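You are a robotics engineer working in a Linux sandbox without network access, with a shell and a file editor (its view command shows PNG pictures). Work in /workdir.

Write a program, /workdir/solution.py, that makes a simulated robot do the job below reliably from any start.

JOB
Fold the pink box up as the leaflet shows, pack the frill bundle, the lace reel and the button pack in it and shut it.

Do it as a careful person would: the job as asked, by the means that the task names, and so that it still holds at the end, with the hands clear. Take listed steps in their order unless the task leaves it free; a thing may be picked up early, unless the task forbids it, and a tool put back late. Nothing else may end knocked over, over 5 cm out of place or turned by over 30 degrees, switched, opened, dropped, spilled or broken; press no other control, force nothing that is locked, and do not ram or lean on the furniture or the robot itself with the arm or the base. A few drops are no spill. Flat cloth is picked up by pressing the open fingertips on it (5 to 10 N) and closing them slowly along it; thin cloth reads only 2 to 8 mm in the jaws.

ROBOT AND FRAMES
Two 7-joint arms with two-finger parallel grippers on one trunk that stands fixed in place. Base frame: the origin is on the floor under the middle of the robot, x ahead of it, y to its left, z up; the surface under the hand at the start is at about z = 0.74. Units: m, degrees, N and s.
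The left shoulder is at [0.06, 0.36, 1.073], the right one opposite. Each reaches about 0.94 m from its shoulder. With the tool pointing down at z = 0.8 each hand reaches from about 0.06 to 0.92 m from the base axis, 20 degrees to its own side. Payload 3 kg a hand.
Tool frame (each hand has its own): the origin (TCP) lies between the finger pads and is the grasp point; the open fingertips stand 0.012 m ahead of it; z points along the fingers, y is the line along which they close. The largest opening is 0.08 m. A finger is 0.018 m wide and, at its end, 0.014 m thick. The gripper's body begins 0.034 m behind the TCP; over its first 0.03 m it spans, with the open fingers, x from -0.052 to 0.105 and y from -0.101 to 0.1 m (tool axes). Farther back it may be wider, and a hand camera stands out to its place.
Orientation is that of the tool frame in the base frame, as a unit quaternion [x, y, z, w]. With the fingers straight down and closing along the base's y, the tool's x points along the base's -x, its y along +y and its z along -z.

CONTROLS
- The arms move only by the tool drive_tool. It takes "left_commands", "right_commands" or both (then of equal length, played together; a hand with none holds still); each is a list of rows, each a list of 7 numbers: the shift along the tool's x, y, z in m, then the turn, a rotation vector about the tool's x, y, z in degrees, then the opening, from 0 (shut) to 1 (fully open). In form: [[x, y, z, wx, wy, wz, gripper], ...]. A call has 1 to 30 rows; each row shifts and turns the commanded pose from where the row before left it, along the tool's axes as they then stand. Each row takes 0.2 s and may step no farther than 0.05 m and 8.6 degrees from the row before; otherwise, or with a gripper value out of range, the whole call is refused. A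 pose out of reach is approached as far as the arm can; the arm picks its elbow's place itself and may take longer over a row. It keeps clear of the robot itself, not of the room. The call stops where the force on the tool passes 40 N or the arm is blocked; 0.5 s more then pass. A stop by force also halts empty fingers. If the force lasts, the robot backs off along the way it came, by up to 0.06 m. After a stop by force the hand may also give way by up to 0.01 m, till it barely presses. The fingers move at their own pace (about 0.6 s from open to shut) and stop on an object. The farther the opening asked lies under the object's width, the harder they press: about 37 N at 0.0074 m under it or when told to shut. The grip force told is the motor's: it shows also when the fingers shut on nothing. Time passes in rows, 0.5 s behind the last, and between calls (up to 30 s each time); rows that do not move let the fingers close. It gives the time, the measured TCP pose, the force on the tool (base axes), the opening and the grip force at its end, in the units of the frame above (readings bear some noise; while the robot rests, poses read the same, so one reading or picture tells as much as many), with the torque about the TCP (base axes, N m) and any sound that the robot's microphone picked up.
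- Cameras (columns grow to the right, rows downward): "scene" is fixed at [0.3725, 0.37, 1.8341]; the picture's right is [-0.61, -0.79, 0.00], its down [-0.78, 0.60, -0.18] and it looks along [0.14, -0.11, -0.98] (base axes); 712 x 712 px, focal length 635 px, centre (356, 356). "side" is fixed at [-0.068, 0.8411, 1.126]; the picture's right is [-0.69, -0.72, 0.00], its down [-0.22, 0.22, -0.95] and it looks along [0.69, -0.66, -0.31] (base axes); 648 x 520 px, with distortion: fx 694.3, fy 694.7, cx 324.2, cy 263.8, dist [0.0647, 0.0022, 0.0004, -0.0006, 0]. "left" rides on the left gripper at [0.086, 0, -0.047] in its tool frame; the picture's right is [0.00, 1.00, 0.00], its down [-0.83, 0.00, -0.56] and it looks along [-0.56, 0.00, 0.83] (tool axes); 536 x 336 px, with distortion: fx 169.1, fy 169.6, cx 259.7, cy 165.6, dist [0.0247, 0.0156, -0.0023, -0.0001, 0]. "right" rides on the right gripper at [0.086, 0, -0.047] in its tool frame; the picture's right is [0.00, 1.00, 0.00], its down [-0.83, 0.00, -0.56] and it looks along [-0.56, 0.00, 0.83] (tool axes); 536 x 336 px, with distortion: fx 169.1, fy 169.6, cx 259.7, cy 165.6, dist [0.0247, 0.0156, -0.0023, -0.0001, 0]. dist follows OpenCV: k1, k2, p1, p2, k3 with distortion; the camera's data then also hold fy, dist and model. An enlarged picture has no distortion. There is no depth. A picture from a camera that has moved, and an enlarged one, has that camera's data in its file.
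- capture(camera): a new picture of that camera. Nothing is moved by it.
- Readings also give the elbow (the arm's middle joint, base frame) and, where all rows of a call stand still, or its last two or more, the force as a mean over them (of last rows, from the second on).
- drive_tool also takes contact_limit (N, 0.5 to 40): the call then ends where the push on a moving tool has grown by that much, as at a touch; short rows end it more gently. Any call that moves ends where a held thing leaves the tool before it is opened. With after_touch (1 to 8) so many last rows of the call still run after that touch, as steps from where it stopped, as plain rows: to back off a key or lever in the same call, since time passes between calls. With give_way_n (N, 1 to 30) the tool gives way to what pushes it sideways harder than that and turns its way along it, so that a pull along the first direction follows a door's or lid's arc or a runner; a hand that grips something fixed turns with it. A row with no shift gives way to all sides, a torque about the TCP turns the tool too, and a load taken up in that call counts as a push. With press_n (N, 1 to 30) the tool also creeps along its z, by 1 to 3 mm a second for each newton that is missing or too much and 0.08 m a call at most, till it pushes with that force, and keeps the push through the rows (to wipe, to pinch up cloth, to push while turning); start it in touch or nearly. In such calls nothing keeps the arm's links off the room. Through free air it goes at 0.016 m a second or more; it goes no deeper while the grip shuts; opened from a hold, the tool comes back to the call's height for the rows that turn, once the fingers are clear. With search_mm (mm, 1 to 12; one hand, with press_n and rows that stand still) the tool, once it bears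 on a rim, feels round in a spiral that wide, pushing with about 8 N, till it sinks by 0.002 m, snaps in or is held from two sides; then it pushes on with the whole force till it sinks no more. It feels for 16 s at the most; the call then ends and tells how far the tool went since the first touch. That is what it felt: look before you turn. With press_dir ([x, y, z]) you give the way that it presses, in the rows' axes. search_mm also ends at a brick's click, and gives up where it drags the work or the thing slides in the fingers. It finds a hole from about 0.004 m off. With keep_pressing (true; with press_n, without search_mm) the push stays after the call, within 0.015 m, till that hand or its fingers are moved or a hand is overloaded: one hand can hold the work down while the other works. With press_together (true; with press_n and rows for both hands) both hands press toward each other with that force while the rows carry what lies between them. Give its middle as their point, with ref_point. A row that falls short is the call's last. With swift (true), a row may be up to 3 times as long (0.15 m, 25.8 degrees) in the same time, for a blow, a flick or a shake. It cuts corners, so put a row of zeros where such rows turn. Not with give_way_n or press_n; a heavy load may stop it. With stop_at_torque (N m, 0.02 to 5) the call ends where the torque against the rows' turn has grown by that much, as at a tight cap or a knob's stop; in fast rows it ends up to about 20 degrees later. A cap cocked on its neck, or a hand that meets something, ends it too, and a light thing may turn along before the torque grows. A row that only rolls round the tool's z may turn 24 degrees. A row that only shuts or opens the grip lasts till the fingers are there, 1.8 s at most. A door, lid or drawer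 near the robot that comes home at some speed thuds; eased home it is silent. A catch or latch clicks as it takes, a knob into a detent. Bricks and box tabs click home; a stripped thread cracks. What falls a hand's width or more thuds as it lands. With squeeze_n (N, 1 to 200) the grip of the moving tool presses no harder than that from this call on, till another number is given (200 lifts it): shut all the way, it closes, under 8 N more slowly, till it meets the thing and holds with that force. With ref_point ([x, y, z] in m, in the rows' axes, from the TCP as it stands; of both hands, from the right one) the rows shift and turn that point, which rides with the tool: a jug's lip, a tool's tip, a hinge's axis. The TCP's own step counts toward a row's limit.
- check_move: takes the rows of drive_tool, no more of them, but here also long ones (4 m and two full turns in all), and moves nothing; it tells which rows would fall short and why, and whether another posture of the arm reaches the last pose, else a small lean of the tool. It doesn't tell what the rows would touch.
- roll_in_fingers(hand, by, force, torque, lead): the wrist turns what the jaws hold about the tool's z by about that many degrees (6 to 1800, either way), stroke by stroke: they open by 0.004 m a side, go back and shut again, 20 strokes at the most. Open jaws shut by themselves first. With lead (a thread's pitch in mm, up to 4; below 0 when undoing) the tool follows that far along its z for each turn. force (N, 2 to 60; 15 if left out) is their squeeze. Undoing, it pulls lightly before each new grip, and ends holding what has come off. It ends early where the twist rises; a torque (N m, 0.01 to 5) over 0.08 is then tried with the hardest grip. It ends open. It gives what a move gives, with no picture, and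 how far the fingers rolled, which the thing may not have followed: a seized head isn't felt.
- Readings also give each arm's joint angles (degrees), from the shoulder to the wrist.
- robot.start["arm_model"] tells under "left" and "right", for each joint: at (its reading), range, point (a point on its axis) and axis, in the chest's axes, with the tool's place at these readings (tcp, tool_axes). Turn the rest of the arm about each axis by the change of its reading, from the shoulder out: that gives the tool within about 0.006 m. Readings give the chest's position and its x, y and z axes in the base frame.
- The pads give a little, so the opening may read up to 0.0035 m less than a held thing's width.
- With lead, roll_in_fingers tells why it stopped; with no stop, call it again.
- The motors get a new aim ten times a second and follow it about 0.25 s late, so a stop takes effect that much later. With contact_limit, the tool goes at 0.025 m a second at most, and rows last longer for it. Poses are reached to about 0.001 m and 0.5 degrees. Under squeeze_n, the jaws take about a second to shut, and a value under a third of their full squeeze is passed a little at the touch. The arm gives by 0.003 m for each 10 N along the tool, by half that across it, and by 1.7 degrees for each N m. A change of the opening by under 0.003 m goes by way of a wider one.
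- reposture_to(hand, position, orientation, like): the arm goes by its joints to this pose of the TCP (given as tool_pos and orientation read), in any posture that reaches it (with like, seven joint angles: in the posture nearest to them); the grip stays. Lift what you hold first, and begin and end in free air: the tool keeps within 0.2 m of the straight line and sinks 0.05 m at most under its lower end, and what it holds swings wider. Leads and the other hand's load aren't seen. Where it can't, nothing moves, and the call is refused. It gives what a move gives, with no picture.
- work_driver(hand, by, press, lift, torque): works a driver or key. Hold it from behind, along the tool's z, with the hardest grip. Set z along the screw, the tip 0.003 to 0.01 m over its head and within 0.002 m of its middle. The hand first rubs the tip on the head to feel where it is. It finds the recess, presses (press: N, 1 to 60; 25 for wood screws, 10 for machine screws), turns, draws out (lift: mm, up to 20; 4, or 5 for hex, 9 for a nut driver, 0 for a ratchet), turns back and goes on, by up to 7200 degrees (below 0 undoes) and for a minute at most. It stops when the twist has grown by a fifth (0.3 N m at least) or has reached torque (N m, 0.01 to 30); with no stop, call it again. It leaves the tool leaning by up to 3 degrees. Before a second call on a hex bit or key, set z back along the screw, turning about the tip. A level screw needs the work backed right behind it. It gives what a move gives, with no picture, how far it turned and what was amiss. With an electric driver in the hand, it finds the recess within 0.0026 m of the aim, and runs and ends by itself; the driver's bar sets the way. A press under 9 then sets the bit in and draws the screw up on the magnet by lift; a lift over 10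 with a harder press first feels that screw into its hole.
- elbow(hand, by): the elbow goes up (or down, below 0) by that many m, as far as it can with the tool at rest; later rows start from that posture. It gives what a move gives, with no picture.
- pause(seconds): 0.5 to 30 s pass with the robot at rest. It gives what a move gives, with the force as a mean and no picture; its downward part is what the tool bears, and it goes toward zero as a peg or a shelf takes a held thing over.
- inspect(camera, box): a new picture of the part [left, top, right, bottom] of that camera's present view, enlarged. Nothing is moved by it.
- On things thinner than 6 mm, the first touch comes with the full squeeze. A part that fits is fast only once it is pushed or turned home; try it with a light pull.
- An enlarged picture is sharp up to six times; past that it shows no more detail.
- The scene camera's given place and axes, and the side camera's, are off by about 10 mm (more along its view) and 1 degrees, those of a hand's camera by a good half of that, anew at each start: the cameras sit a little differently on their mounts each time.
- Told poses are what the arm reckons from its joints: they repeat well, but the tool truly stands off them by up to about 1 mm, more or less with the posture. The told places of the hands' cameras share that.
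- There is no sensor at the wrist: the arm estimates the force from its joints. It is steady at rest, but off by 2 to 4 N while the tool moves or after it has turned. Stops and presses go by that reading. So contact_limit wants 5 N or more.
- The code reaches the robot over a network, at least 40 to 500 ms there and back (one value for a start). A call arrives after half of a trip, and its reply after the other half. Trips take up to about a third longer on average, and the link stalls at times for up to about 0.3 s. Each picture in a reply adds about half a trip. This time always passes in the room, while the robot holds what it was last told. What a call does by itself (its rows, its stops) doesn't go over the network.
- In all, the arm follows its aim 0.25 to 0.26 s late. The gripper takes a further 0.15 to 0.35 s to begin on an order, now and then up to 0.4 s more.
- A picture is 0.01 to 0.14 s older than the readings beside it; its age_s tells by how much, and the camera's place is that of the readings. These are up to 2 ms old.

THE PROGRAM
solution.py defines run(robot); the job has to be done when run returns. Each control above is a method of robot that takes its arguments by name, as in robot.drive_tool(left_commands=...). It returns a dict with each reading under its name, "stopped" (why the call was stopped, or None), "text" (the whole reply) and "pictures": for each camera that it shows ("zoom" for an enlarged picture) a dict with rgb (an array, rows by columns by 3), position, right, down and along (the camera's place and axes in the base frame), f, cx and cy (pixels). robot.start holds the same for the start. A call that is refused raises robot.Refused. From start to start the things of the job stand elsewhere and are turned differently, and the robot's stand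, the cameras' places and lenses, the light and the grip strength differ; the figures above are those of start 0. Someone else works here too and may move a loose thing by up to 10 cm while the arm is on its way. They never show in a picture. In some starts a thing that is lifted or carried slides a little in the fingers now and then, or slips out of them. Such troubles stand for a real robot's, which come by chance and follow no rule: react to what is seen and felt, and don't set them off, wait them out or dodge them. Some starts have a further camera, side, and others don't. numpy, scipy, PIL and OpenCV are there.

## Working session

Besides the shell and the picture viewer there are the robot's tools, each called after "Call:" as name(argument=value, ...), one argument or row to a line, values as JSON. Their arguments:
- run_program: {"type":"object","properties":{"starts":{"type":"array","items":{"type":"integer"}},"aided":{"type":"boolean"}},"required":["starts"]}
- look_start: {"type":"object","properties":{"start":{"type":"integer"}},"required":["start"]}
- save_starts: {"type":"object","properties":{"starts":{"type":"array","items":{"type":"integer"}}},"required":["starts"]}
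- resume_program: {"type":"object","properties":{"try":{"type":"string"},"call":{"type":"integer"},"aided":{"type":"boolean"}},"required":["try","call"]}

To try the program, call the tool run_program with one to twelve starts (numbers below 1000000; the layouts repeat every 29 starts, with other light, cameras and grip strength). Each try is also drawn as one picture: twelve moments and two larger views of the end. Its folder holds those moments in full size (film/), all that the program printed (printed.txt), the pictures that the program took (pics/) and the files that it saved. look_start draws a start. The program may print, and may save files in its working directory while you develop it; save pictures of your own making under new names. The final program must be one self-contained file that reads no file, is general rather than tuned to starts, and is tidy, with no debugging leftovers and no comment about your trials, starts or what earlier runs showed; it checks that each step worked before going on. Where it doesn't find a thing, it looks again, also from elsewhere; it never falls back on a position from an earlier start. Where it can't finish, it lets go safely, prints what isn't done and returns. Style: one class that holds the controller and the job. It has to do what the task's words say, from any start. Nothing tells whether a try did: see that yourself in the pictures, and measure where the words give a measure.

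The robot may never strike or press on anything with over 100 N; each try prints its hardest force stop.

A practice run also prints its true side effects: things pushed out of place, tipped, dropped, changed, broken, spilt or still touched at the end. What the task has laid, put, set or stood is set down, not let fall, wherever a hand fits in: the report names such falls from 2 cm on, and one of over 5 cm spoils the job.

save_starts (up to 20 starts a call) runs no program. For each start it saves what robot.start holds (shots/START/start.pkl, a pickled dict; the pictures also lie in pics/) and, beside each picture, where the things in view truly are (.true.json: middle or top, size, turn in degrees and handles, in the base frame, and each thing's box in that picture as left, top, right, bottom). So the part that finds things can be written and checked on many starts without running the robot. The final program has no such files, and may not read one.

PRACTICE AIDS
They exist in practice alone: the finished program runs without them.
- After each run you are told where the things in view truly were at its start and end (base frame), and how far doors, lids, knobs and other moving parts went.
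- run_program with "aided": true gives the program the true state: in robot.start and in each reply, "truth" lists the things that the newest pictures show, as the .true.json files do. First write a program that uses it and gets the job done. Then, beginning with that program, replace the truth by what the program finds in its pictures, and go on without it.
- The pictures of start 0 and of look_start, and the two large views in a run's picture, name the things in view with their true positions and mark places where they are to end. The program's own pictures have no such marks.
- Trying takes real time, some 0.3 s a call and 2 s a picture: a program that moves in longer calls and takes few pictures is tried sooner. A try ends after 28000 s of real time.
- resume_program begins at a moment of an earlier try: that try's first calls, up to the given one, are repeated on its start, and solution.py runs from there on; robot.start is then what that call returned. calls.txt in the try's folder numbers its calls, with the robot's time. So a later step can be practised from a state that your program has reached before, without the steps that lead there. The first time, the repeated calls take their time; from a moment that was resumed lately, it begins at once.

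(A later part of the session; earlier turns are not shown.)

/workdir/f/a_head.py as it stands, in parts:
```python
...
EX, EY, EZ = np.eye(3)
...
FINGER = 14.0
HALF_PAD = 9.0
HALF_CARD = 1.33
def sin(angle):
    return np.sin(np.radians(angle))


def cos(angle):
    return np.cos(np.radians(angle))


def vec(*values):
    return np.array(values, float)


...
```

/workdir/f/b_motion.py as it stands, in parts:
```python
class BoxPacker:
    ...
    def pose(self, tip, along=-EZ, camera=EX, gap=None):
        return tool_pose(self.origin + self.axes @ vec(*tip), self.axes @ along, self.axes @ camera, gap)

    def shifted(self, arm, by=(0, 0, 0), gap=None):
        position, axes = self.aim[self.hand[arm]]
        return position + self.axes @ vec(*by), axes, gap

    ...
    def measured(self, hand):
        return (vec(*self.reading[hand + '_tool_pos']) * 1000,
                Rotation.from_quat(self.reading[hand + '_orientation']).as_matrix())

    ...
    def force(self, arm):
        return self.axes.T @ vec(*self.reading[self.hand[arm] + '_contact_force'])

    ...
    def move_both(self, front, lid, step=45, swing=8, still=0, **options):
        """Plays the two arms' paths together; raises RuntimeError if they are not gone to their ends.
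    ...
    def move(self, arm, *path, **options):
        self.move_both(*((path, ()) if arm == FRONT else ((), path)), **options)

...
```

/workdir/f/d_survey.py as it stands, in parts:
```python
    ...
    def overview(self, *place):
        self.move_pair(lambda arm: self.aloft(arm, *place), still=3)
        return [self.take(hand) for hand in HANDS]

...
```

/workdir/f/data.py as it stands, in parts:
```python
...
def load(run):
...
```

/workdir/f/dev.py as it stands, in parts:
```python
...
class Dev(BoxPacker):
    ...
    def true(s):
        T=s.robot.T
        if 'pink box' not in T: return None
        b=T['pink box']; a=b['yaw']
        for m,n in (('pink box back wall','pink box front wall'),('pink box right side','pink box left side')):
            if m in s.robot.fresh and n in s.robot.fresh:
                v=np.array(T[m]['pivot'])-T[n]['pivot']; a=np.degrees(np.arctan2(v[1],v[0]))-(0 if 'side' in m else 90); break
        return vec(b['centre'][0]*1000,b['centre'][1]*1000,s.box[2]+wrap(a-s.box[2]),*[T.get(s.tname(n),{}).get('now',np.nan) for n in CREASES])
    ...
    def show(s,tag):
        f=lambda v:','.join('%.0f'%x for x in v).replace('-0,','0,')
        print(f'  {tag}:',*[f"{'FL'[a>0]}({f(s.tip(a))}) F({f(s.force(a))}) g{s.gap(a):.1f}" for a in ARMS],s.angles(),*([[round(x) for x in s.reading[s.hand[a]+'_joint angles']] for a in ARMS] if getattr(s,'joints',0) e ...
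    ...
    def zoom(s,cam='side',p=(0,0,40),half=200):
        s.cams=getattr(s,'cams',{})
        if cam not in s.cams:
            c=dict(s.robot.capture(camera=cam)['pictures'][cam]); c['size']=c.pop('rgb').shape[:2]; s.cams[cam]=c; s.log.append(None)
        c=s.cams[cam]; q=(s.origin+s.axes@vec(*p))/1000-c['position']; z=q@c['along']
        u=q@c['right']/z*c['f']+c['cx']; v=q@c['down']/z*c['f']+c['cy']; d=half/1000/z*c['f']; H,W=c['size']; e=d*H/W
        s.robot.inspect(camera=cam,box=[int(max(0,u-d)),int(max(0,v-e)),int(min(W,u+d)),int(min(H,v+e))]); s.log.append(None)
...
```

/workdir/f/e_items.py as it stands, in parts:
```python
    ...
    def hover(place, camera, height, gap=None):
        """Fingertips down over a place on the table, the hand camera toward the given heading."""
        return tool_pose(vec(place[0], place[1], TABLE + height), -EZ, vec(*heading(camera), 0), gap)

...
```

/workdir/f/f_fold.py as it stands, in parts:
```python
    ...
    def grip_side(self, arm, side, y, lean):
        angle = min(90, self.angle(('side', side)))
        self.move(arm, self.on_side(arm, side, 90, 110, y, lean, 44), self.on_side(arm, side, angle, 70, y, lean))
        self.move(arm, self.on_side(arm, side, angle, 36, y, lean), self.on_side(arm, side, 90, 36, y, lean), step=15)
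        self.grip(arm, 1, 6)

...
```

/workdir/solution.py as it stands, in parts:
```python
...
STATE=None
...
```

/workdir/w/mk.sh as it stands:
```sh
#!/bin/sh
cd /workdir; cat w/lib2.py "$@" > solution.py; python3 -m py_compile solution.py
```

```bash
cd /workdir/f; cat g_lid.py g_z.py dev.py m1.py m2.py mk.sh ed.py
```

```text
    # ---------------------------------------------------------------- back wall, flap and wings

    def fold_back_and_flap(self):
        """Tips the box to pinch the lid's flap, raises the back wall by it, and then bends the flap over."""
        def at(back, lid, angle, gap=None, away=14):
            y, z = on_lid(back, lid, 153) + away * heading(angle)
            return self.pose((30, y, z), -vec(0, *heading(angle)), gap=gap)

        def tipped(pose, part=1):
            return self.pitched(pose, 10 * part, (0, -83, 0))

        self.grip_side(FRONT, FAR, -45, 25)
        hold, parts = self.on_side(FRONT, FAR, 90, 36, -45, 25), np.linspace(0, 1, 6)[1:]
        self.move(FRONT, tipped(hold), swing=3)
        self.move(LID, tipped(at(18, 0, 45, 72, 90)), tipped(at(-4.5, 0, 35, 72, 60)))
        self.move(LID, tipped(at(-4.5, 0, 35)), step=15)
        self.grip(LID, 1, 6)
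        self.move_both([tipped(hold, 1 - part) for part in parts],
                       [tipped(at(25 * part - 4.5, 5 * part, 35 + 20 * part), 1 - part) for part in parts])
        self.move(LID, *(at(back, min(back / 4, 10), 42 + 0.7 * back) for back in np.linspace(25, 88, 14)))
        self.wait(3)
        self.move(LID, *(at(back, back / 10, 100) for back in np.linspace(80, 0, 13)))
        self.move(LID, at(0, 0, 104), at(0, 0, 108))
        self.wait(6)
        self.move(LID, *(at(back, 0, angle) for back, angle in zip(np.linspace(0, 12, 6), np.linspace(100, 76, 6))))
        self.move(LID, self.shifted(LID, gap=30), still=3)
        self.move(LID, at(12, 0, 76, away=110))
        self.let_go(FRONT)
        self.expect({'back wall': 11, 'lid': 3, 'flap': 60})
        self.look('back wall', 'lid', 'flap')
        if self.angle('flap') < 35:
            raise RuntimeError('the flap did not stay folded')

    def raise_back_wall(self):
        """Stands the back wall up again by pushing on the bent flap."""
        first, flap = self.angle('back wall'), self.angle('flap')

        def at(back, lid, clear=0, rise=0):
            lean, slope = np.interp(back + lid, (40, 105), (25, 10)), back + lid + flap
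            corner = on_lid(back, lid, 153) + 20 * heading(slope) + HALF_CARD * underside(slope) + (clear, rise)
            return self.behind(corner, lean, 0, FINGER, 20)

        self.grip_side(FRONT, FAR, -45, 25)
        self.move(LID, at(first, self.angle('lid'), 70, 70), at(first, self.angle('lid'), 30), step=30)
        self.move(LID, at(first, self.angle('lid'), 3), step=8)
        self.move(LID, *(at(back, min(back / 2, 12)) for back in np.linspace(first + 3, 88, 20)))
        self.wait(6)
        self.move(LID, at(80, 10), at(70, 5), at(60, 0), at(52, 0, 5), at(45, 0, 20), at(40, 0, 60))
        self.move(LID, *self.aloft(LID))
        self.let_go(FRONT)
        self.expect({'back wall': 40, 'lid': 0})
        self.look('back wall', 'lid', 'flap')
        if self.angle('back wall') < 28:
            raise RuntimeError('the back wall did not stay up')

    def behind(self, corner, lean, gap, offset, x=-10):
        """Fingers that lean back over the lid, their middle that far behind a corner given as (Y, Z)."""
        return self.pose((x, *corner + offset * heading(-lean)), vec(0, -sin(lean), -cos(lean)), gap=gap)

    # ---------------------------------------------------------------- packing

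    def in_box(self, x, y, angle):
        """The base frame's x, y and yaw of a place in the box."""
        along = self.axes @ vec(*heading(angle), 0)
        return vec(*(self.origin + self.axes @ vec(x, y, 0))[:2], np.degrees(np.arctan2(along[1], along[0])))

    def is_packed(self, name):
        """True if the item was last seen in the box, clear of where the wings and the flap come down."""
        room = [self.in_box(x, y, 0)[:2] for x, y in mirrored([(97, -68), (97, 82)])]
        return not (self.item_cells(name) & ~self.footprint(room, np.zeros(3))).any()

    def pack(self, name):
        """Carries an item low to the box's side, finds the box once more, and sets the item down in it."""
        try:
            arm = self.pick(name)
        except RuntimeError:
            if self.held or not self.is_packed(name):
                raise
            self.withdraw()
            self.look()
            return
        goal, source = self.in_box(*PACKED[name]), self.items[name][:2]
        camera, distance = self.easy_heading(arm, goal[2]), np.linalg.norm(source - goal[:2])
        self.move(-arm, *self.lookout(-arm))
        if distance > 240:
            self.move(arm, self.hover(goal[:2] + (source - goal[:2]) * 240 / distance, camera, 42), step=25, swing=6)
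        if not self.find_box([self.take(self.hand[-arm])], ()):
            raise RuntimeError('the box is not where it was')
        goal = self.in_box(*PACKED[name])
        camera += wrap(goal[2] - camera, 180)
        self.move(arm, *self.lifted(arm, 80), self.hover(goal, camera, 80), step=25, swing=6)
        self.set_down(arm, name, goal, camera, 2 * HALF_CARD)
        found = self.find_item(name, [self.take(self.hand[arm])], self.spots_around(goal, 35, 7))
        self.look()
        if found is None:
            raise RuntimeError(f'the {name} is not seen in the box')
        self.items[name] = found
        if not self.is_packed(name):
            raise RuntimeError(f'the {name} lies in the way of the lid')

    # ---------------------------------------------------------------- shutting

    def before(self, y, z):
        """Open fingers that lean back over the front wall, their upper corners at (Y, Z)."""
        return self.pose((0, *vec(y, z) - HALF_PAD * heading(35)), vec(0, sin(35), -cos(35)), -EY, 70)

    def lower_lid(self):
        """Brings the lid down over the box, with the jaws astride the corner of lid and flap."""
        def astride(back, lid, out=0, away=0):
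            gap = np.interp(back + lid, (94, 110), (78, 50))
            return self.behind(on_lid(back, lid, 125 + away, HALF_CARD + out), min(58, 150 - back - lid), gap, -gap / 2)

        back, lid = self.angle('back wall'), self.angle('lid')
        if back + lid < 110:
            self.move(FRONT, self.before(-100, 140), self.before(-66, 75), step=30)
            self.move(FRONT, self.before(-66, 60), step=2)
        self.move(LID, astride(back, lid, 10, 60))
        self.move(LID, astride(back, lid, 10), step=15)
        backs = np.linspace(back, 90, 13)
        self.move(LID, *map(astride, backs, np.maximum(lid, np.interp(backs, (50, 70, 86, 90), (0, 7, 15, 22)))), step=15)
        self.move(FRONT, self.shifted(FRONT, (0, 0, 12)), self.before(-230, 130), step=35)
        self.move(LID, *(astride(90, angle) for angle in np.linspace(max(lid, 26), 68, 11)), step=12)

    def tuck_flap(self):
        """One hand walks back on the lid and steers it by its rear corner; the other guides the flap in behind the front wall."""
        def lid(along, slope=22):
            return on_lid(90, 90 - slope, along, HALF_CARD)

        def astride(slope):
            rear = vec(83.3, 42)
            spans = [lid(along, slope) - rear for along in np.arange(40, 80, 0.2)]
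            span = min(spans, key=lambda each: abs(np.linalg.norm(each) - 68))
            return self.behind(rear + (8, 0), np.degrees(np.arctan2(span[1], -span[0])), 68, -34)

        self.move(LID, self.behind(lid(125), 22, 50, -25), self.behind(lid(111), 40, 50, -39), step=10, swing=6)
        self.move(LID, self.behind(lid(60), 40, 50, -39), step=10)
        self.move(LID, self.behind(lid(60), 22, 50, -39), self.behind(lid(138), 18, 50, 39), step=10, swing=4)
        self.move(LID, self.behind(lid(74), 18, 68, 48), astride(21), step=10, swing=4)
        self.move(FRONT, self.before(-133, 102), step=20)
        self.move(FRONT, *map(self.before, (-103, -91, -81, -69), (102, 95, 86, 80)), step=5)
        self.move_both(list(map(self.before, (-69, -70, -70, -71, -72), (76, 72, 69, 69, 69))),
                       list(map(astride, (19, 17, 15, 13, 11))))
        self.move(FRONT, self.before(-88, 72), self.before(-113, 110), step=15)
        self.move(LID, *map(astride, (8, 5, 2, 0)))

    def shut(self):
        if self.angle('back wall') + self.angle('lid') < 160:
            self.lower_lid()
            self.tuck_flap()
        self.move(FRONT, self.before(-48, 100), self.before(-48, 85), step=15)
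        self.move(FRONT, self.before(-48, 65), step=3)
        self.wait(8)
        self.move(LID, self.shifted(LID, (0, 5, 3)), self.shifted(LID, (0, 20, 60)), step=10)
        self.move(FRONT, self.before(-48, 80), self.before(-103, 150), step=15)
        self.wait(5)
        self.expect({'back wall': 88, 'lid': 92, 'flap': 88})
        self.look('back wall', 'lid')
        if self.angle('back wall') + self.angle('lid') < 174:
            raise RuntimeError('the lid did not stay shut')

    # ---------------------------------------------------------------- the job

    def prepare(self):
        self.map_table(self.survey())
        self.plan_places()

    def steps(self):
        """The job's parts in the leaflet's order: what each achieves, where the box lies for it, and the call."""
        raising = self.lift_edge, self.fold_up
        return [('finding the box and the items', None, self.prepare), ('making room', None, self.clear_way),
                *(('the side walls', 'walls', step, 'side', side) for step in raising for side in SIDES),
                *(('the ears', 'walls', self.fold_ear, side, end) for side in SIDES for end in (LID, FRONT)),
                ('the front wall', 'walls', self.roll_front), ('the flap', 'lid', self.fold_back_and_flap),
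                *(('the wings', 'lid', step, 'wing', side) for step in raising for side in SIDES),
                ('the back wall', 'lid', self.raise_back_wall),
                *((f'packing the {name}', 'packing', self.pack, name) for name in ITEMS),
                ('shutting the lid', 'walls', self.shut)]

    def attempt(self, place, step, *arguments):
        """Runs a step with the box at its place, and again from a fresh look if it fails."""
        for tries_left in (3, 2, 1, 0):
            try:
                if place:
                    self.bring_to(place)
                return step(*arguments)
            except (RuntimeError, self.robot.Refused) as trouble:
                if not tries_left:
                    raise
                print(f'Trying again, as {trouble}.')
                self.recover()
                if self.places:
                    self.look(*CREASES)

    def recover(self):
        """Sets down what is held and frees both hands."""
        self.aim = {hand: self.measured(hand) for hand in HANDS}
        if self.held:
            try:
                self.put_back()
            except RuntimeError as trouble:
                print(f'Nothing was put back, as {trouble}.')
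            self.held = None
        self.withdraw()

    def run(self):
        steps = self.steps()
        for index, (_, *call) in enumerate(steps):
            try:
                self.attempt(*call)
            except (RuntimeError, ValueError, self.robot.Refused) as trouble:
                self.recover()
                left = ', '.join(dict.fromkeys(step[0] for step in steps[index:]))
                print(f'Stopped, as {trouble}. Not done: {left}.')
                return
        print('The box is folded, packed and shut.')

import pickle, base64, traceback
import sys
np.set_printoptions(precision=1, suppress=True, linewidth=200)
SHORT={'front wall':'fw','wall top':'wt','inner wall':'iw','back wall':'bw','lid':'lid','flap':'fl'}
def short(n): return SHORT.get(n) or n[0][0]+'FN'[n[1]>0]+('fb'[n[2]>0] if len(n)>2 else '')
class Proxy:
    def __init__(s,r): s.r=r; s.start=r.start; s.n=0; s.T={}; s.fresh=set(); s.Refused=r.Refused; s.upd(r.start)
    def upd(s,o):
        t=o.get('truth'); s.fresh=set()
        for x in (t['things'] if isinstance(t,dict) else t or []): s.T[x['name']]=x; s.fresh.add(x['name'])
    def __getattr__(s,k):
        f=getattr(s.r,k)
        def g(**kw):
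            s.n+=1; o=f(**kw); s.upd(o); s.last=o; return o
        return g
class Dev(BoxPacker):
    once=(); verbose=False; guided=False; tag=''
    def __init__(s,robot,state=None):
        p=Proxy(robot)
        if 'left_tool_pos' not in p.start: p.start=p.pause(seconds=0.5)
        super().__init__(p); s.log=[]; s.snaps={}; s.notes=[]
        if state: s.__dict__.update(pickle.loads(base64.b64decode(state)))
    def snap(s,k):
        s.snaps[k]=(s.robot.n,pickle.dumps({a:v for a,v in s.__dict__.items() if a not in('robot','reading','log','snaps','notes','verbose','guided','tag','shown','cams','joints')}))
    def take(s,camera):
        v=super().take(camera); p=dict(s.robot.last['pictures'][camera]); p.pop('rgb')
        s.log.append(dict(tag=s.tag,cam=camera,pic=p,truth=s.robot.last.get('truth'),box=s.box.copy(),items=dict(s.items),hand=dict(s.hand),white=dict(s.white),mounts={k:m.copy() for k,m in s.mounts.items()},
            reading={k:x for k,x in s.reading.items() if k not in('pictures','truth','arm_model')}))
        return v
    def tname(s,n):
        if isinstance(n,str): return 'pink box '+{'flap':'lid flap'}.get(n,n)
        lr='right' if n[1]*s.side_of(FRONT)>0 else 'left'
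        return 'pink box '+lr+{'side':' side','wing':' lid wing'}.get(n[0],' '+('back' if n[-1]>0 else 'front')+' ear')
    def true(s):
        T=s.robot.T
        if 'pink box' not in T: return None
        b=T['pink box']; a=b['yaw']
        for m,n in (('pink box back wall','pink box front wall'),('pink box right side','pink box left side')):
            if m in s.robot.fresh and n in s.robot.fresh:
                v=np.array(T[m]['pivot'])-T[n]['pivot']; a=np.degrees(np.arctan2(v[1],v[0]))-(0 if 'side' in m else 90); break
        return vec(b['centre'][0]*1000,b['centre'][1]*1000,s.box[2]+wrap(a-s.box[2]),*[T.get(s.tname(n),{}).get('now',np.nan) for n in CREASES])
    def angles(s):
        t=s.true()
        if t is None: return ''
        d=s.axes.T@(vec(*t[:2],TABLE)-s.origin)
        old=getattr(s,'shown',np.zeros(len(CREASES))); new=np.where(np.abs(t[3:]-old)>2,t[3:],old); s.shown=new
        return ' '.join(f'{short(n)}={a:.0f}' for n,a,b in zip(CREASES,new,old) if a!=b)+f" |{d[0]:.0f},{d[1]:.0f} y{wrap(t[2]-s.place[2]):.0f} t{s.robot.T['pink box']['tilt']:.0f}"
    def find_box(s,views,loose):
        s.log[-1]['loose']=list(loose); ok=super().find_box(views,loose); t=s.true()
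        if t is None: print(f'  look {s.share:.2f}',s.box[:3],' '.join(f'{short(n)}={s.angle(n):.0f}' for n in loose)); return ok
        e=s.box-t; bad=np.abs(e[:2]).max()>3 or abs(e[2])>1.2 or not ok
        off=' '.join(f'{short(n)}={a:.0f}/{b:.0f}' for n,a,b in zip(CREASES,s.box[3:],t[3:]) if n in loose and len(loose)<5 or abs(a-b)>(20 if n[0]=='ear' else 8))
        if s.verbose or bad or s.share<0.9 or any(abs(x)>8 for n,x in zip(CREASES,e[3:]) if n in loose): print(f"  look {s.share:.2f} e{e[:3]} {off}",'BAD'*int(bad))
        if s.guided and (bad or np.nanmax(np.abs(e[3:]))>10): s.box=np.where(np.isnan(t),s.box,t); s.set_frame(t[:3]); return True
        return ok
    def find_item(s,name,views,spots):
        f=super().find_item(name,views,spots); T=s.robot.T.get(name); s.log[-1].setdefault('sought',[]).append(name)
        if f is None: print(f'  {name[:5]} none {s.score:.2f}')
        elif T:
            e=np.r_[f[:2]-np.multiply(T['centre'][:2],1000),wrap(f[2]-T['yaw'],180)*(name!='lace reel')]
            if s.verbose or np.abs(e[:2]).max()>4 or abs(e[2])>7: print(f"  {name[:5]} z{views[0]['position'][2]-TABLE:.0f} {s.score:.2f} e{e}")
        return f
    def raise_elbows(s):
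        n=s.robot.n; e=[s.reading[h+'_elbow'] for h in HANDS]; super().raise_elbows()
        if s.robot.n>n and s.verbose: print('  elbow',np.multiply(e,1000).ravel(),np.multiply([s.reading[h+'_elbow'] for h in HANDS],1000).ravel(),s.strayed('left'),s.strayed('right'))
    def strayed(s,h):
        r=super().strayed(h)
        if r: print('  strayed',s.robot.n,h,s.measured(h)[0]-s.aim[h][0],turn_between(s.measured(h)[1],s.aim[h][1]))
        return r
    def note(s,*a): print(*[str(x).replace('np.float64','') for x in a],end=' ')
    def brief(s,n): print('%.0f'%s.robot.T.get(s.tname(n),{}).get('now',-99),end=' ')
    def show(s,tag):
        f=lambda v:','.join('%.0f'%x for x in v).replace('-0,','0,')
        print(f'  {tag}:',*[f"{'FL'[a>0]}({f(s.tip(a))}) F({f(s.force(a))}) g{s.gap(a):.1f}" for a in ARMS],s.angles(),*([[round(x) for x in s.reading[s.hand[a]+'_joint angles']] for a in ARMS] if getattr(s,'joints',0) else ()))
    def move_both(s,front,lid,**kw):
        try: super().move_both(front,lid,**kw)
        except RuntimeError: s.show(f'STOP {s.robot.n}'); print('   ',[l[:150] for l in s.reading['text'].split('\n') if 'short' in l][:1]); raise
        ex=[l[:90] for l in s.reading['text'].split('\n') if 'heard' in l and 'click' not in l]
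        if ex: print('  ',s.robot.n,ex)
        if s.verbose: s.show(s.robot.n)
    def zoom(s,cam='side',p=(0,0,40),half=200):
        s.cams=getattr(s,'cams',{})
        if cam not in s.cams:
            c=dict(s.robot.capture(camera=cam)['pictures'][cam]); c['size']=c.pop('rgb').shape[:2]; s.cams[cam]=c; s.log.append(None)
        c=s.cams[cam]; q=(s.origin+s.axes@vec(*p))/1000-c['position']; z=q@c['along']
        u=q@c['right']/z*c['f']+c['cx']; v=q@c['down']/z*c['f']+c['cy']; d=half/1000/z*c['f']; H,W=c['size']; e=d*H/W
        s.robot.inspect(camera=cam,box=[int(max(0,u-d)),int(max(0,v-e)),int(min(W,u+d)),int(min(H,v+e))]); s.log.append(None)
    def play(s,first=0,last=99,tries=True):
        s.__dict__.setdefault('held',None)
        try:
            for k,(_,pl,f,*a) in list(enumerate(s.steps()))[first:last]:
                s.snap(k); s.tag=f.__name__; print(k,end='; ')
                if tries and k not in s.once: s.attempt(pl,f,*a)
                else:
                    if pl: s.bring_to(pl)
                    f(*a)
            s.snap(k+1)
        except RuntimeError as e: print('FAILED',e)
        except Exception: traceback.print_exc()
        s.done()
    def done(s):
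        s.snaps['end']=s.robot.n
        print('t',s.reading['t'],'calls',s.robot.n,'bench',[p[0] for p in getattr(s,'places',{}).values()],s.angles()); pickle.dump(s.log,open('log.pkl','wb')); pickle.dump(s.snaps,open('snaps.pkl','wb'))
def run(robot):
    d=Dev(robot,STATE); d.play(FIRST)
def run(robot):
    d=Dev(robot,STATE); d.play(FIRST,tries=False)
#!/bin/sh
# usage: f/mk.sh main.py [run_prefix step]
cd /workdir; cat f/a_head.py f/a2_model.py f/b_motion.py f/c_vision.py f/d_survey.py f/e_items.py f/f_fold.py $(ls f/g_*.py 2>/dev/null) f/dev.py > solution.py
if [ -n "$2" ]; then python3 - "$2" "$3" >> solution.py <<'P'
import sys,glob,pickle,base64
r=sorted(glob.glob('/workdir/runs/%s*'%sys.argv[1]))[0]; k=sys.argv[2]; k=int(k) if k.isdigit() else k
S=pickle.load(open(r+'/snaps.pkl','rb')); n,s=S[k]; n+=len(open(r+'/calls.txt').read().strip().split('\n'))-S['end'] if 'end' in S else 0
print('STATE=%r'%base64.b64encode(s)); print(r,'call',n,file=sys.stderr)
P
else echo "STATE=None" >> solution.py; fi
echo "FIRST=${3:-0}" >> solution.py; cat $1 >> solution.py; python3 -m py_compile solution.py
python3 f/names.py
def sub(f,a,b):
    s=open(f).read(); assert s.count(a)==1,(f,a,s.count(a)); open(f,'w').write(s.replace(a,b))
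def between(f,a,b,new):
    s=open(f).read(); i=s.index(a); j=s.index(b,i) if b else len(s); open(f,'w').write(s[:i]+new+s[j:])
```

```bash
cd /workdir; ls runs | tail -20; cat runs/090_start46/printed.txt | head -60; sed -n 200,215p runs/090_start46/calls.txt | cut -c1-250; cat f/air.py; cat w/v.py
```

```text
076_start2
077_start2
078_start2
079_start2
080_start2
081_start2
082_start2
083_start2
084_start2
085_start2
086_start2
087_start2
088_start2
089_start2
090_start35
090_start37
090_start38
090_start44
090_start46
090_start49
0; 1;   STOP 22: F(0,-130,110) F(-1,2,2) g79.9 L(181,423,58) F(-1,0,-2) g65.9  |1,-2 y0 t0
    ['right hand out of reach, approached as far as the arm can: row 1 (row 1: joint 4 at its end (1 is at the shoulder); short by 0.023 m and 0.0 degrees)']
Trying again, as a pose is out of reach.
  STOP 37: F(1,-190,200) F(-1,0,-3) g79.9 L(183,423,58) F(-1,0,0) g65.9  |2,-2 y0 t0
    ['right hand out of reach, approached as far as the arm can: row 1 (row 1: joint 4 at its end (1 is at the shoulder); short by 0.024 m and 0.0 degrees)']
Trying again, as a pose is out of reach.
  look 0.98 e[ 1.7 -1.6 -0.3] wt=-9/-0 
  STOP 49: F(0,-190,200) F(-2,0,-4) g79.9 L(184,423,58) F(0,0,-1) g65.9  |2,-2 y0 t0
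    ['right hand out of reach, approached as far as the arm can: row 1 (row 1: joint 4 at its end (1 is at the shoulder); short by 0.023 m and 0.0 degrees)']
Trying again, as a pose is out of reach.
  look 0.98 e[ 1.7 -1.8 -0.3] wt=-11/-0 iw=9/-0 
2; 1 11 Trying again, as a side did not stay up.
63 64 3; 54   STOP 156: F(-72,-24,6) F(-2,1,0) g43.9 L(148,0,35) F(0,-2,-2) g43.9 sF=33 sN=25 |-6,-1 y1 t0
    []
Trying again, as stopped in row 3 (left hand): the force on the tool passed its limit at 40 N (the readings are from after the stop); the commanded pose is now the measured one.
4; 5; 6; 7;   STOP 209: F(-132,-111,45) F(-1,-2,-4) g0.0 L(-102,55,38) F(0,-1,-0) g2.5 sF=90 eFf=-11 eFb=81 sN=85 eNf=-9 eNb=-9 |-0,-1 y-0 t0
    []
Trying again, as stopped in row 6 (left hand): the force on the tool passed its limit at 40 N (the readings are from after the stop); the commanded pose is now the measured one.
  STOP 223: F(-130,-109,37) F(1,-2,-4) g14.0 L(-101,55,37) F(0,-1,-2) g2.5 eFf=-8 |0,-2 y-0 t0
    []
Trying again, as stopped in row 6 (left hand): the force on the tool passed its limit at 40 N (the readings are from after the stop); the commanded pose is now the measured one.
  STOP 237: F(-130,-111,40) F(-1,-1,-4) g0.0 L(-101,55,38) F(0,-1,-1) g2.5 eFf=-2 |1,-1 y0 t0
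    []
Trying again, as stopped in row 6 (left hand): the force on the tool passed its limit at 40 N (the readings are from after the stop); the commanded pose is now the measured one.
  STOP 251: F(-131,-111,38) F(1,-1,-2) g8.3 L(-101,55,37) F(0,0,-2) g2.5  |0,-2 y0 t0
    []
FAILED stopped in row 6 (left hand): the force on the tool passed its limit at 40 N (the readings are from after the stop); the commanded pose is now the measured one
t 462.9 calls 251 bench [np.float64(480.0), np.float64(480.0), np.float64(480.0)]  |0,-2 y0 t0
200 383.1 s drive_tool
201 384.2 s drive_tool
202 386.6 s drive_tool
203 386.8 s capture
204 387.1 s capture
205 389.3 s drive_tool
206 391.6 s drive_tool
207 393.1 s drive_tool
208 394.7 s drive_tool
209 396.8 s drive_tool
210 398.1 s drive_tool
211 399.3 s drive_tool
212 401.2 s drive_tool
213 402.6 s drive_tool
214 403.6 s drive_tool
215 405.8 s drive_tool

class Air(BoxPacker):
    def take(s,c): return None
    def find_box(s,v,l): return True
    def show(s,t): pass
    def note(s,*a): pass
    def wait(s,t): pass
    def zoom(s,*a,**k): pass
    def grip(s,*a,**k): s.clicks=2
    def gap(s,a): return 9
    def set_frame(s,p): super().set_frame(p); s.origin[2]+=28
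    def move_both(s,f,l,step=45,swing=8,still=0,**o):
        super().move_both(f,l,step=max(step,12),swing=swing); s.clicks=2
def feasible(b,flip,place,steps,angles={}):
    for i in range(3):
        try:
            b.hand={FRONT:'left',LID:'right'}; b.set_frame((480,0,180)); b.move_pair(lambda a:b.lifted(a,170)+[b.pose((0,a*300,220),gap=80)]); b.raise_elbows(); break
        except RuntimeError: pass
    if flip: b.hand={FRONT:'right',LID:'left'}
    sd=b.side_of(FRONT); yaw=0 if flip else 180; bench=place[0]
    pl=vec(place[0],place[1]*sd,yaw+(place[2] if len(place)>2 else 0)*sd); b.set_frame(pl); b.box[:]=0; b.box[:3]=pl
    b.places={'walls':vec(bench,30*sd,yaw),'lid':vec(bench,max(200,bench-295)*sd,yaw),'packing':vec(bench,0,yaw+90*sd)}; b.expect(angles); st=('look',)
    try:
        b.look()
        for st in steps: getattr(b,st[0])(*st[1:])
    except RuntimeError as e:
        for l in b.reading['text'].split('\n'):
            m=re.search(r'row (\d+): ([^;]*); short by ([\d.]+)',l)
            if m:
                a=LID if l.startswith(b.hand[LID]) else FRONT
                return f"{st}:{'FL'[a>0]} {m[2][:22]} {float(m[3])*1000:.0f}@"+','.join('%.0f'%x for x in b.tip(a))
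        return st[0]+str(e)[:50]
    return '.'
import sys,glob,os
from PIL import Image,ImageDraw
a=sys.argv[1:]+[None]*5
run=sorted(glob.glob('/workdir/runs/*'))[-1] if a[0] in (None,'-') else glob.glob('/workdir/runs/%s*'%a[0])[0]
cols=int(a[1] or 2); W=int(a[2] or 500)
fs=sorted(glob.glob(run+'/pics/*.png'))
if not os.environ.get('ALL'): fs=[f for f in fs if 'zoom' in f]
fs=fs[int(a[3] or 0):int(a[4]) if a[4] else None]
ims=[Image.open(f).convert('RGB') for f in fs]; ims=[i.resize((W,i.height*W//i.width)) for i in ims]
rows=[ims[i:i+cols] for i in range(0,len(ims),cols)]
M=Image.new('RGB',(W*min(cols,len(ims)),sum(max(i.height for i in r) for r in rows))); y=0;k=0
for r in rows:
    for j,i in enumerate(r):
        M.paste(i,(j*W,y)); ImageDraw.Draw(M).text((j*W+3,y+2),os.path.basename(fs[k])[:-4],fill=(255,255,0)); k+=1
    y+=max(i.height for i in r)
M.save('/workdir/w/v.png'); print(run,len(fs))
```

```bash
cd /workdir; ls shots | tr '\n' ' '; python3 - <<'P'
import json,glob
for s in range(29):
    fs=glob.glob(f'shots/{s}/pics/*scene*.true.json')
    if not fs: print(s,'none'); continue
    t=json.load(open(fs[0])); t=t['things'] if isinstance(t,dict) else t
    L=[x for x in t if 'leaflet' in x['name']]
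    o=[x['name'] for x in t if not x['name'].startswith('pink box') and 'leaflet' not in x['name'] and x['name'] not in('frill bundle','lace reel','button pack')]
    print(s,[(x['name'],[round(v*1000) for v in x.get('centre',x.get('top'))],[round(v*1000) for v in x['size']],round(x['yaw'])) for x in L],o)
P
```

```text
0 1 10 11 12 13 14 15 16 17 18 19 2 20 21 22 23 24 25 26 27 28 3 4 5 6 7 8 9 0 [] []
1 [('box leaflet', [867, 87, 873], [420, 193, 265], -92)] []
2 [] []
3 [] []
4 [('box leaflet', [817, 24, 873], [420, 193, 265], -90)] []
5 [] []
6 [] []
7 [] []
8 [('box leaflet', [774, 105, 873], [420, 193, 265], -82)] []
9 [] []
10 [] []
11 [] []
12 [] []
13 [] ['pink scarf']
14 [] []
15 [('box leaflet', [815, -66, 873], [420, 193, 265], -103)] ['yellow t-shirt']
16 [] ['yellow t-shirt']
17 [] ['yellow t-shirt', 'pink scarf']
18 [('box leaflet', [805, -58, 873], [420, 193, 265], -88)] ['pink scarf']
19 [] []
20 [('box leaflet', [744, 97, 873], [420, 193, 265], -86)] ['pink scarf']
21 [] []
22 [] []
23 [('box leaflet', [806, 107, 873], [420, 193, 265], -85)] []
24 [] []
25 [] []
26 [] []
27 [] ['yellow t-shirt']
28 [] []
```

```bash
cd /workdir; python3 - <<'P'
import json,glob
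import numpy as np
for s in range(29):
    L={}
    for f in glob.glob(f'shots/{s}/pics/*.true.json'):
        t=json.load(open(f)); t=t['things'] if isinstance(t,dict) else t
        for x in t:
            if 'leaflet' in x['name']: L=x
    if not L: print(s,'-'); continue
    c=np.array(L['centre'][:2])*1000; a=np.radians(L['yaw']); u=np.array([np.cos(a),np.sin(a)]); v=np.array([-u[1],u[0]])
    if v[0]>0: v=-v
    print(s,c.round(),round(L['yaw']),[round(x*1000) for x in L['size']],'front corners',(c+96.5*v-210*u).round(),(c+96.5*v+210*u).round())
P
```

```text
0 -
1 [867.  87.] -92 [420, 193, 265] front corners [778. 300.] [ 763. -120.]
2 -
3 -
4 [817.  24.] -90 [420, 193, 265] front corners [720. 234.] [ 720. -186.]
5 -
6 -
7 -
8 [774. 105.] -82 [420, 193, 265] front corners [649. 300.] [ 708. -116.]
9 -
10 -
11 -
12 -
13 -
14 -
15 [815. -66.] -103 [420, 193, 265] front corners [768. 160.] [ 674. -249.]
16 -
17 -
18 [805. -58.] -88 [420, 193, 265] front corners [701. 149.] [ 716. -271.]
19 -
20 [744.  97.] -86 [420, 193, 265] front corners [633. 300.] [ 662. -119.]
21 -
22 -
23 [806. 107.] -85 [420, 193, 265] front corners [692. 308.] [ 728. -111.]
24 -
25 -
26 -
27 -
28 -
```

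View /workdir/start0/pics/000_side.png

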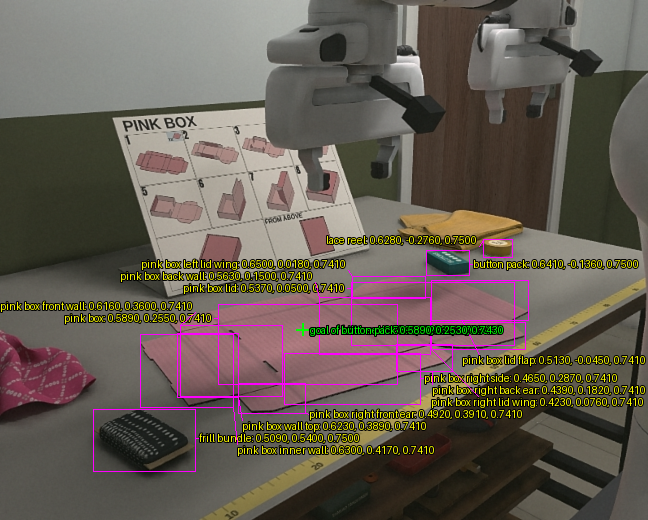

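```bash
cd /workdir/f; cat > m2.py <<'P'
def run(robot):
    s=Dev(robot,STATE); side,arm=FAR,FRONT
    def at(angle, rise=0):
        along, behind = vec(-side * sin(angle), arm * cos(angle)), vec(side * cos(angle), arm * sin(angle))
        finger = HALF_CARD + FINGER * abs(behind[0]) + HALF_PAD * abs(behind[1])
        place = vec(side * 101.5, arm * 78.3) + 40 * along + finger * behind
        return s.pose((*place, 35 + rise), -EZ - arm * EY * sin(14), arm * EY, 0)
    s.move(arm, s.pose((side * 100, arm * 160, 130), camera=arm * EY, gap=0))
    s.grip_side(-arm, side, -arm * 55, 22)
    s.move(arm, at(-18, 70), still=3)
    try:
        for r in (50,40,30,22,16,12,8,4,0):
            s.move(arm, at(-18, r), step=4, still=3); s.show(r); print(s.reading['left_wrist_torque'])
            if np.linalg.norm(s.force(arm))>12: break
    except RuntimeError as e: print(e)
    print(s.place)
    try: s.zoom('side',(-160,-110,60),160)
    except Exception as e: print(e)
    s.zoom('scene',(-160,-110,60),160)
P
./mk.sh f/m2.py 090_start46 7
```

```text
/workdir/runs/090_start46 call 204
```

Call:
resume_program(
  try="090_start46",
  call=204,
  aided=true,
)

```text
start 46: the program ran to its end; ended at 414 s after 18 calls; force stops 1, the hardest at 40 N; side effects: box left side is still touched; box leaflet is still touched; picture: runs/091_start46/film.png
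truly, at the start (base frame, m): pink box middle [0.494, 0.089, 0.741], turned -175.0 degrees; frill bundle middle [0.465, 0.439, 0.75], turned -7.0 degrees; pink box inside top [0.494, 0.087, 0.743], turned -175.0 degrees; lace reel middle [0.533, -0.47, 0.75], turned 80.0 degrees; button pack middle [0.352, -0.351, 0.75], turned 75.0 degrees; pink box front wall middle [0.484, 0.196, 0.741], turned to -0.0 degrees (shut 90.0, open 0.0); pink box wall top middle [0.481, 0.226, 0.741], turned to -0.0 degrees (shut 90.0, open 0.0); pink box inner wall middle [0.478, 0.255, 0.741], turned to -0.0 degrees (shut 90.0, open 0.0); pink box left front ear middle [0.611, 0.208, 0.741], turned to -0.0 degrees (shut 90.0, open 0.0); pink box right front ear middle [0.356, 0.184, 0.741], turned to -0.0 degrees (shut 90.0, open 0.0); pink box left side middle [0.622, 0.101, 0.741], turned to 0.0 degrees (shut 90.0, open 0.0); pink box right side middle [0.366, 0.077, 0.741], turned to 0.0 degrees (shut 90.0, open 0.0); pink box back wall middle [0.504, -0.019, 0.741], turned to -0.0 degrees (shut 90.0, open 0.0); pink box lid flap middle [0.523, -0.22, 0.741], turned to 0.0 degrees (shut 90.0, open 0.0); pink box left back ear middle [0.632, -0.006, 0.741], turned to 0.0 degrees (shut 90.0, open 0.0); pink box right back ear middle [0.377, -0.03, 0.741], turned to 0.0 degrees (shut 90.0, open 0.0)
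truly, at the end (base frame, m): pink box middle [0.486, 0.033, 0.742], turned -179.0 degrees; frill bundle middle [0.465, 0.439, 0.75], turned -7.0 degrees; pink box inside top [0.486, 0.032, 0.743], turned -179.0 degrees; lace reel middle [0.533, -0.47, 0.75], turned 80.0 degrees; button pack middle [0.43, -0.375, 0.75], turned 0.0 degrees; pink box left front ear middle [0.591, 0.142, 0.768], turned to -10.5 degrees (shut 90.0, open 0.0); pink box left back ear middle [0.56, -0.048, 0.768], turned to 81.2 degrees (shut 90.0, open 0.0); pink box left side middle [0.587, 0.035, 0.768], turned to 89.7 degrees (shut 90.0, open 0.0); pink box back wall middle [0.488, -0.075, 0.742], turned to -0.0 degrees (shut 90.0, open 0.0); pink box front wall middle [0.484, 0.142, 0.742], turned to 0.0 degrees (shut 90.0, open 0.0); pink box wall top middle [0.483, 0.171, 0.742], turned to 1.0 degrees (shut 90.0, open 0.0); pink box inner wall middle [0.483, 0.201, 0.743], turned to 1.1 degrees (shut 90.0, open 0.0); pink box left lid wing middle [0.607, -0.179, 0.742], turned to 0.2 degrees (shut 90.0, open 0.0); pink box lid middle [0.489, -0.178, 0.742], turned to 0.0 degrees (shut 90.0, open 0.0); box leaflet middle [0.789, 0.052, 0.873], turned -78.0 degrees; pink box right side middle [0.382, 0.031, 0.768], turned to 85.0 degrees (shut 90.0, open 0.0)
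truly, parts that move: pink box front wall turns from 90 (shut) to 0 (open) degrees: -0 at the start, -0 to 2.2 on the way, 0 at the end; pink box wall top turns from 90 (shut) to 0 (open) degrees: -0 at the start, -0 to 1.7 on the way, 1 at the end; pink box inner wall turns from 90 (shut) to 0 (open) degrees: -0 at the start, -0 to 1.5 on the way, 1.1 at the end; pink box left front ear turns from 90 (shut) to 0 (open) degrees: -0 at the start, -25.6 to 0.1 on the way, -10.5 at the end; pink box right front ear turns from 90 (shut) to 0 (open) degrees: -0 at the start, -23.1 to -0 on the way, -8.7 at the end; pink box left side turns from 90 (shut) to 0 (open) degrees: 0 at the start, 0 to 145.5 on the way, 89.7 at the end; pink box right side turns from 90 (shut) to 0 (open) degrees: 0 at the start, 0 to 146.2 on the way, 85 at the end; pink box back wall turns from 90 (shut) to 0 (open) degrees: -0 at the start, -0.1 to 0.4 on the way, -0 at the end
  50: F(-130,-112,84) F(-1,-2,-0) g0.0 L(-102,55,38) F(1,0,-2) g2.5 sF=90 eFf=-11 eFb=81 sN=85 eNf=-9 eNb=-9 |-0,-1 y0 t0
[-0.39, 0.17, -0.1]
  40: F(-130,-111,74) F(0,-3,-0) g0.0 L(-102,55,38) F(1,-1,-0) g2.5  |-0,-1 y0 t0
[-0.4, -0.1, 0.19]
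  30: F(-130,-112,64) F(0,-2,-2) g0.0 L(-102,55,38) F(0,-1,-2) g2.5  |-0,-1 y0 t0
[-0.42, -0.05, 0.04]
  22: F(-131,-112,56) F(-1,-1,-2) g0.0 L(-102,55,38) F(1,-1,-1) g2.5  |-0,-1 y0 t0
[-0.09, 0.13, -0.01]
  16: F(-130,-112,51) F(0,-1,1) g0.0 L(-102,55,38) F(1,-1,-1) g2.5  |-0,-1 y0 t0
[0.06, -0.33, 0.11]
  12: F(-130,-111,48) F(1,-1,2) g0.0 L(-102,55,38) F(0,0,-2) g2.5  |-0,-1 y0 t0
[0.13, -0.43, 0.08]
  8: F(-130,-111,43) F(2,-1,-0) g0.0 L(-102,55,38) F(1,0,-1) g2.5  |-0,-1 y0 t0
[-0.12, -0.35, 0.09]
  4: F(-131,-111,41) F(4,-2,5) g0.0 L(-102,55,38) F(1,0,-1) g2.5  |-0,-1 y0 t0
[-0.11, -0.79, 0.12]
  0: F(-131,-112,36) F(2,-2,3) g0.0 L(-102,55,38) F(0,-1,-2) g2.5  |-0,-1 y0 t0
[-0.11, -0.53, 0.06]
[485.9  31.7 181. ]
```

```bash
cd /workdir; python3 w/v.py 091 2 520
```

```text
/workdir/runs/091_start46 2
```

View /workdir/w/v.png

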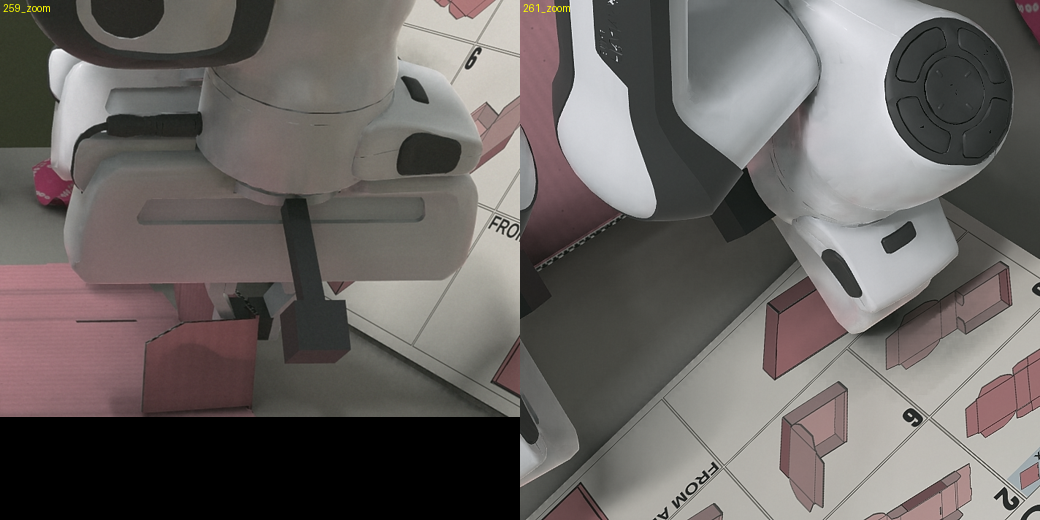

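```bash
cd /workdir; python3 - <<'P'
import json,glob
import numpy as np
out=[]
for s in range(29):
    L={}
    for f in glob.glob(f'shots/{s}/pics/*.true.json'):
        t=json.load(open(f)); t=t['things'] if isinstance(t,dict) else t
        for x in t:
            if x['name'] in('frill bundle','lace reel','button pack'): L[x['name']]=np.array(x['centre'][:2])*1000
    for n,c in L.items(): out.append((round(np.hypot(c[0]-60,abs(c[1])-360)),s,n[:5],c.round().tolist()))
out.sort(); print(out[:10]); print(out[-5:])
P
cd f; cat > m2.py <<'P'
def run(robot):
    s=Dev(robot,STATE); R=s.robot
    def go(arm,*path):
        h=s.hand[arm]; goal=path[-1][0]
        try: BoxPacker.move_both(s,*((path,()) if arm==FRONT else ((),path)),still=3); t=''
        except RuntimeError: t=[l[60:200] for l in s.reading['text'].split('\n') if 'short' in l][:1]
        return '%.0f'%np.linalg.norm(s.measured(h)[0]-goal)+str(t)
    s.overview()
    for d in (300,280,260,240):
        for cam in (220,280,160):
            print(d,cam,[go(LID,s.hover((60+d,-360),cam,z,80)) for z in (130,62,35)], go(LID,s.hover((480,-360),220,130,80)))
    print('keep?')
    go(LID,s.hover((300,-360),220,130,80)); print(go(LID,s.hover((160,-360),220,130,80))); print(s.reading['text'][:500]); p=s.measured('right')[0]
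    s.move(LID,s.shifted(LID,(-150,0,0))); print(s.measured('right')[0]-p)
P
./mk.sh f/m2.py
```

```text
[(243, 18, 'lace ', [300.0, -320.0]), (282, 13, 'frill', [342.0, 371.0]), (283, 13, 'lace ', [342.0, -343.0]), (291, 8, 'butto', [334.0, -263.0]), (292, 17, 'butto', [352.0, -351.0]), (310, 12, 'frill', [369.0, 333.0]), (319, 28, 'lace ', [365.0, -267.0]), (329, 4, 'lace ', [389.0, -344.0]), (346, 23, 'lace ', [406.0, -344.0]), (357, 15, 'butto', [400.0, -470.0])]
[(624, 6, 'lace ', [683.0, -401.0]), (626, 10, 'lace ', [665.0, -520.0]), (643, 24, 'lace ', [698.0, -280.0]), (644, 21, 'lace ', [699.0, -279.0]), (689, 6, 'butto', [737.0, -233.0])]
```

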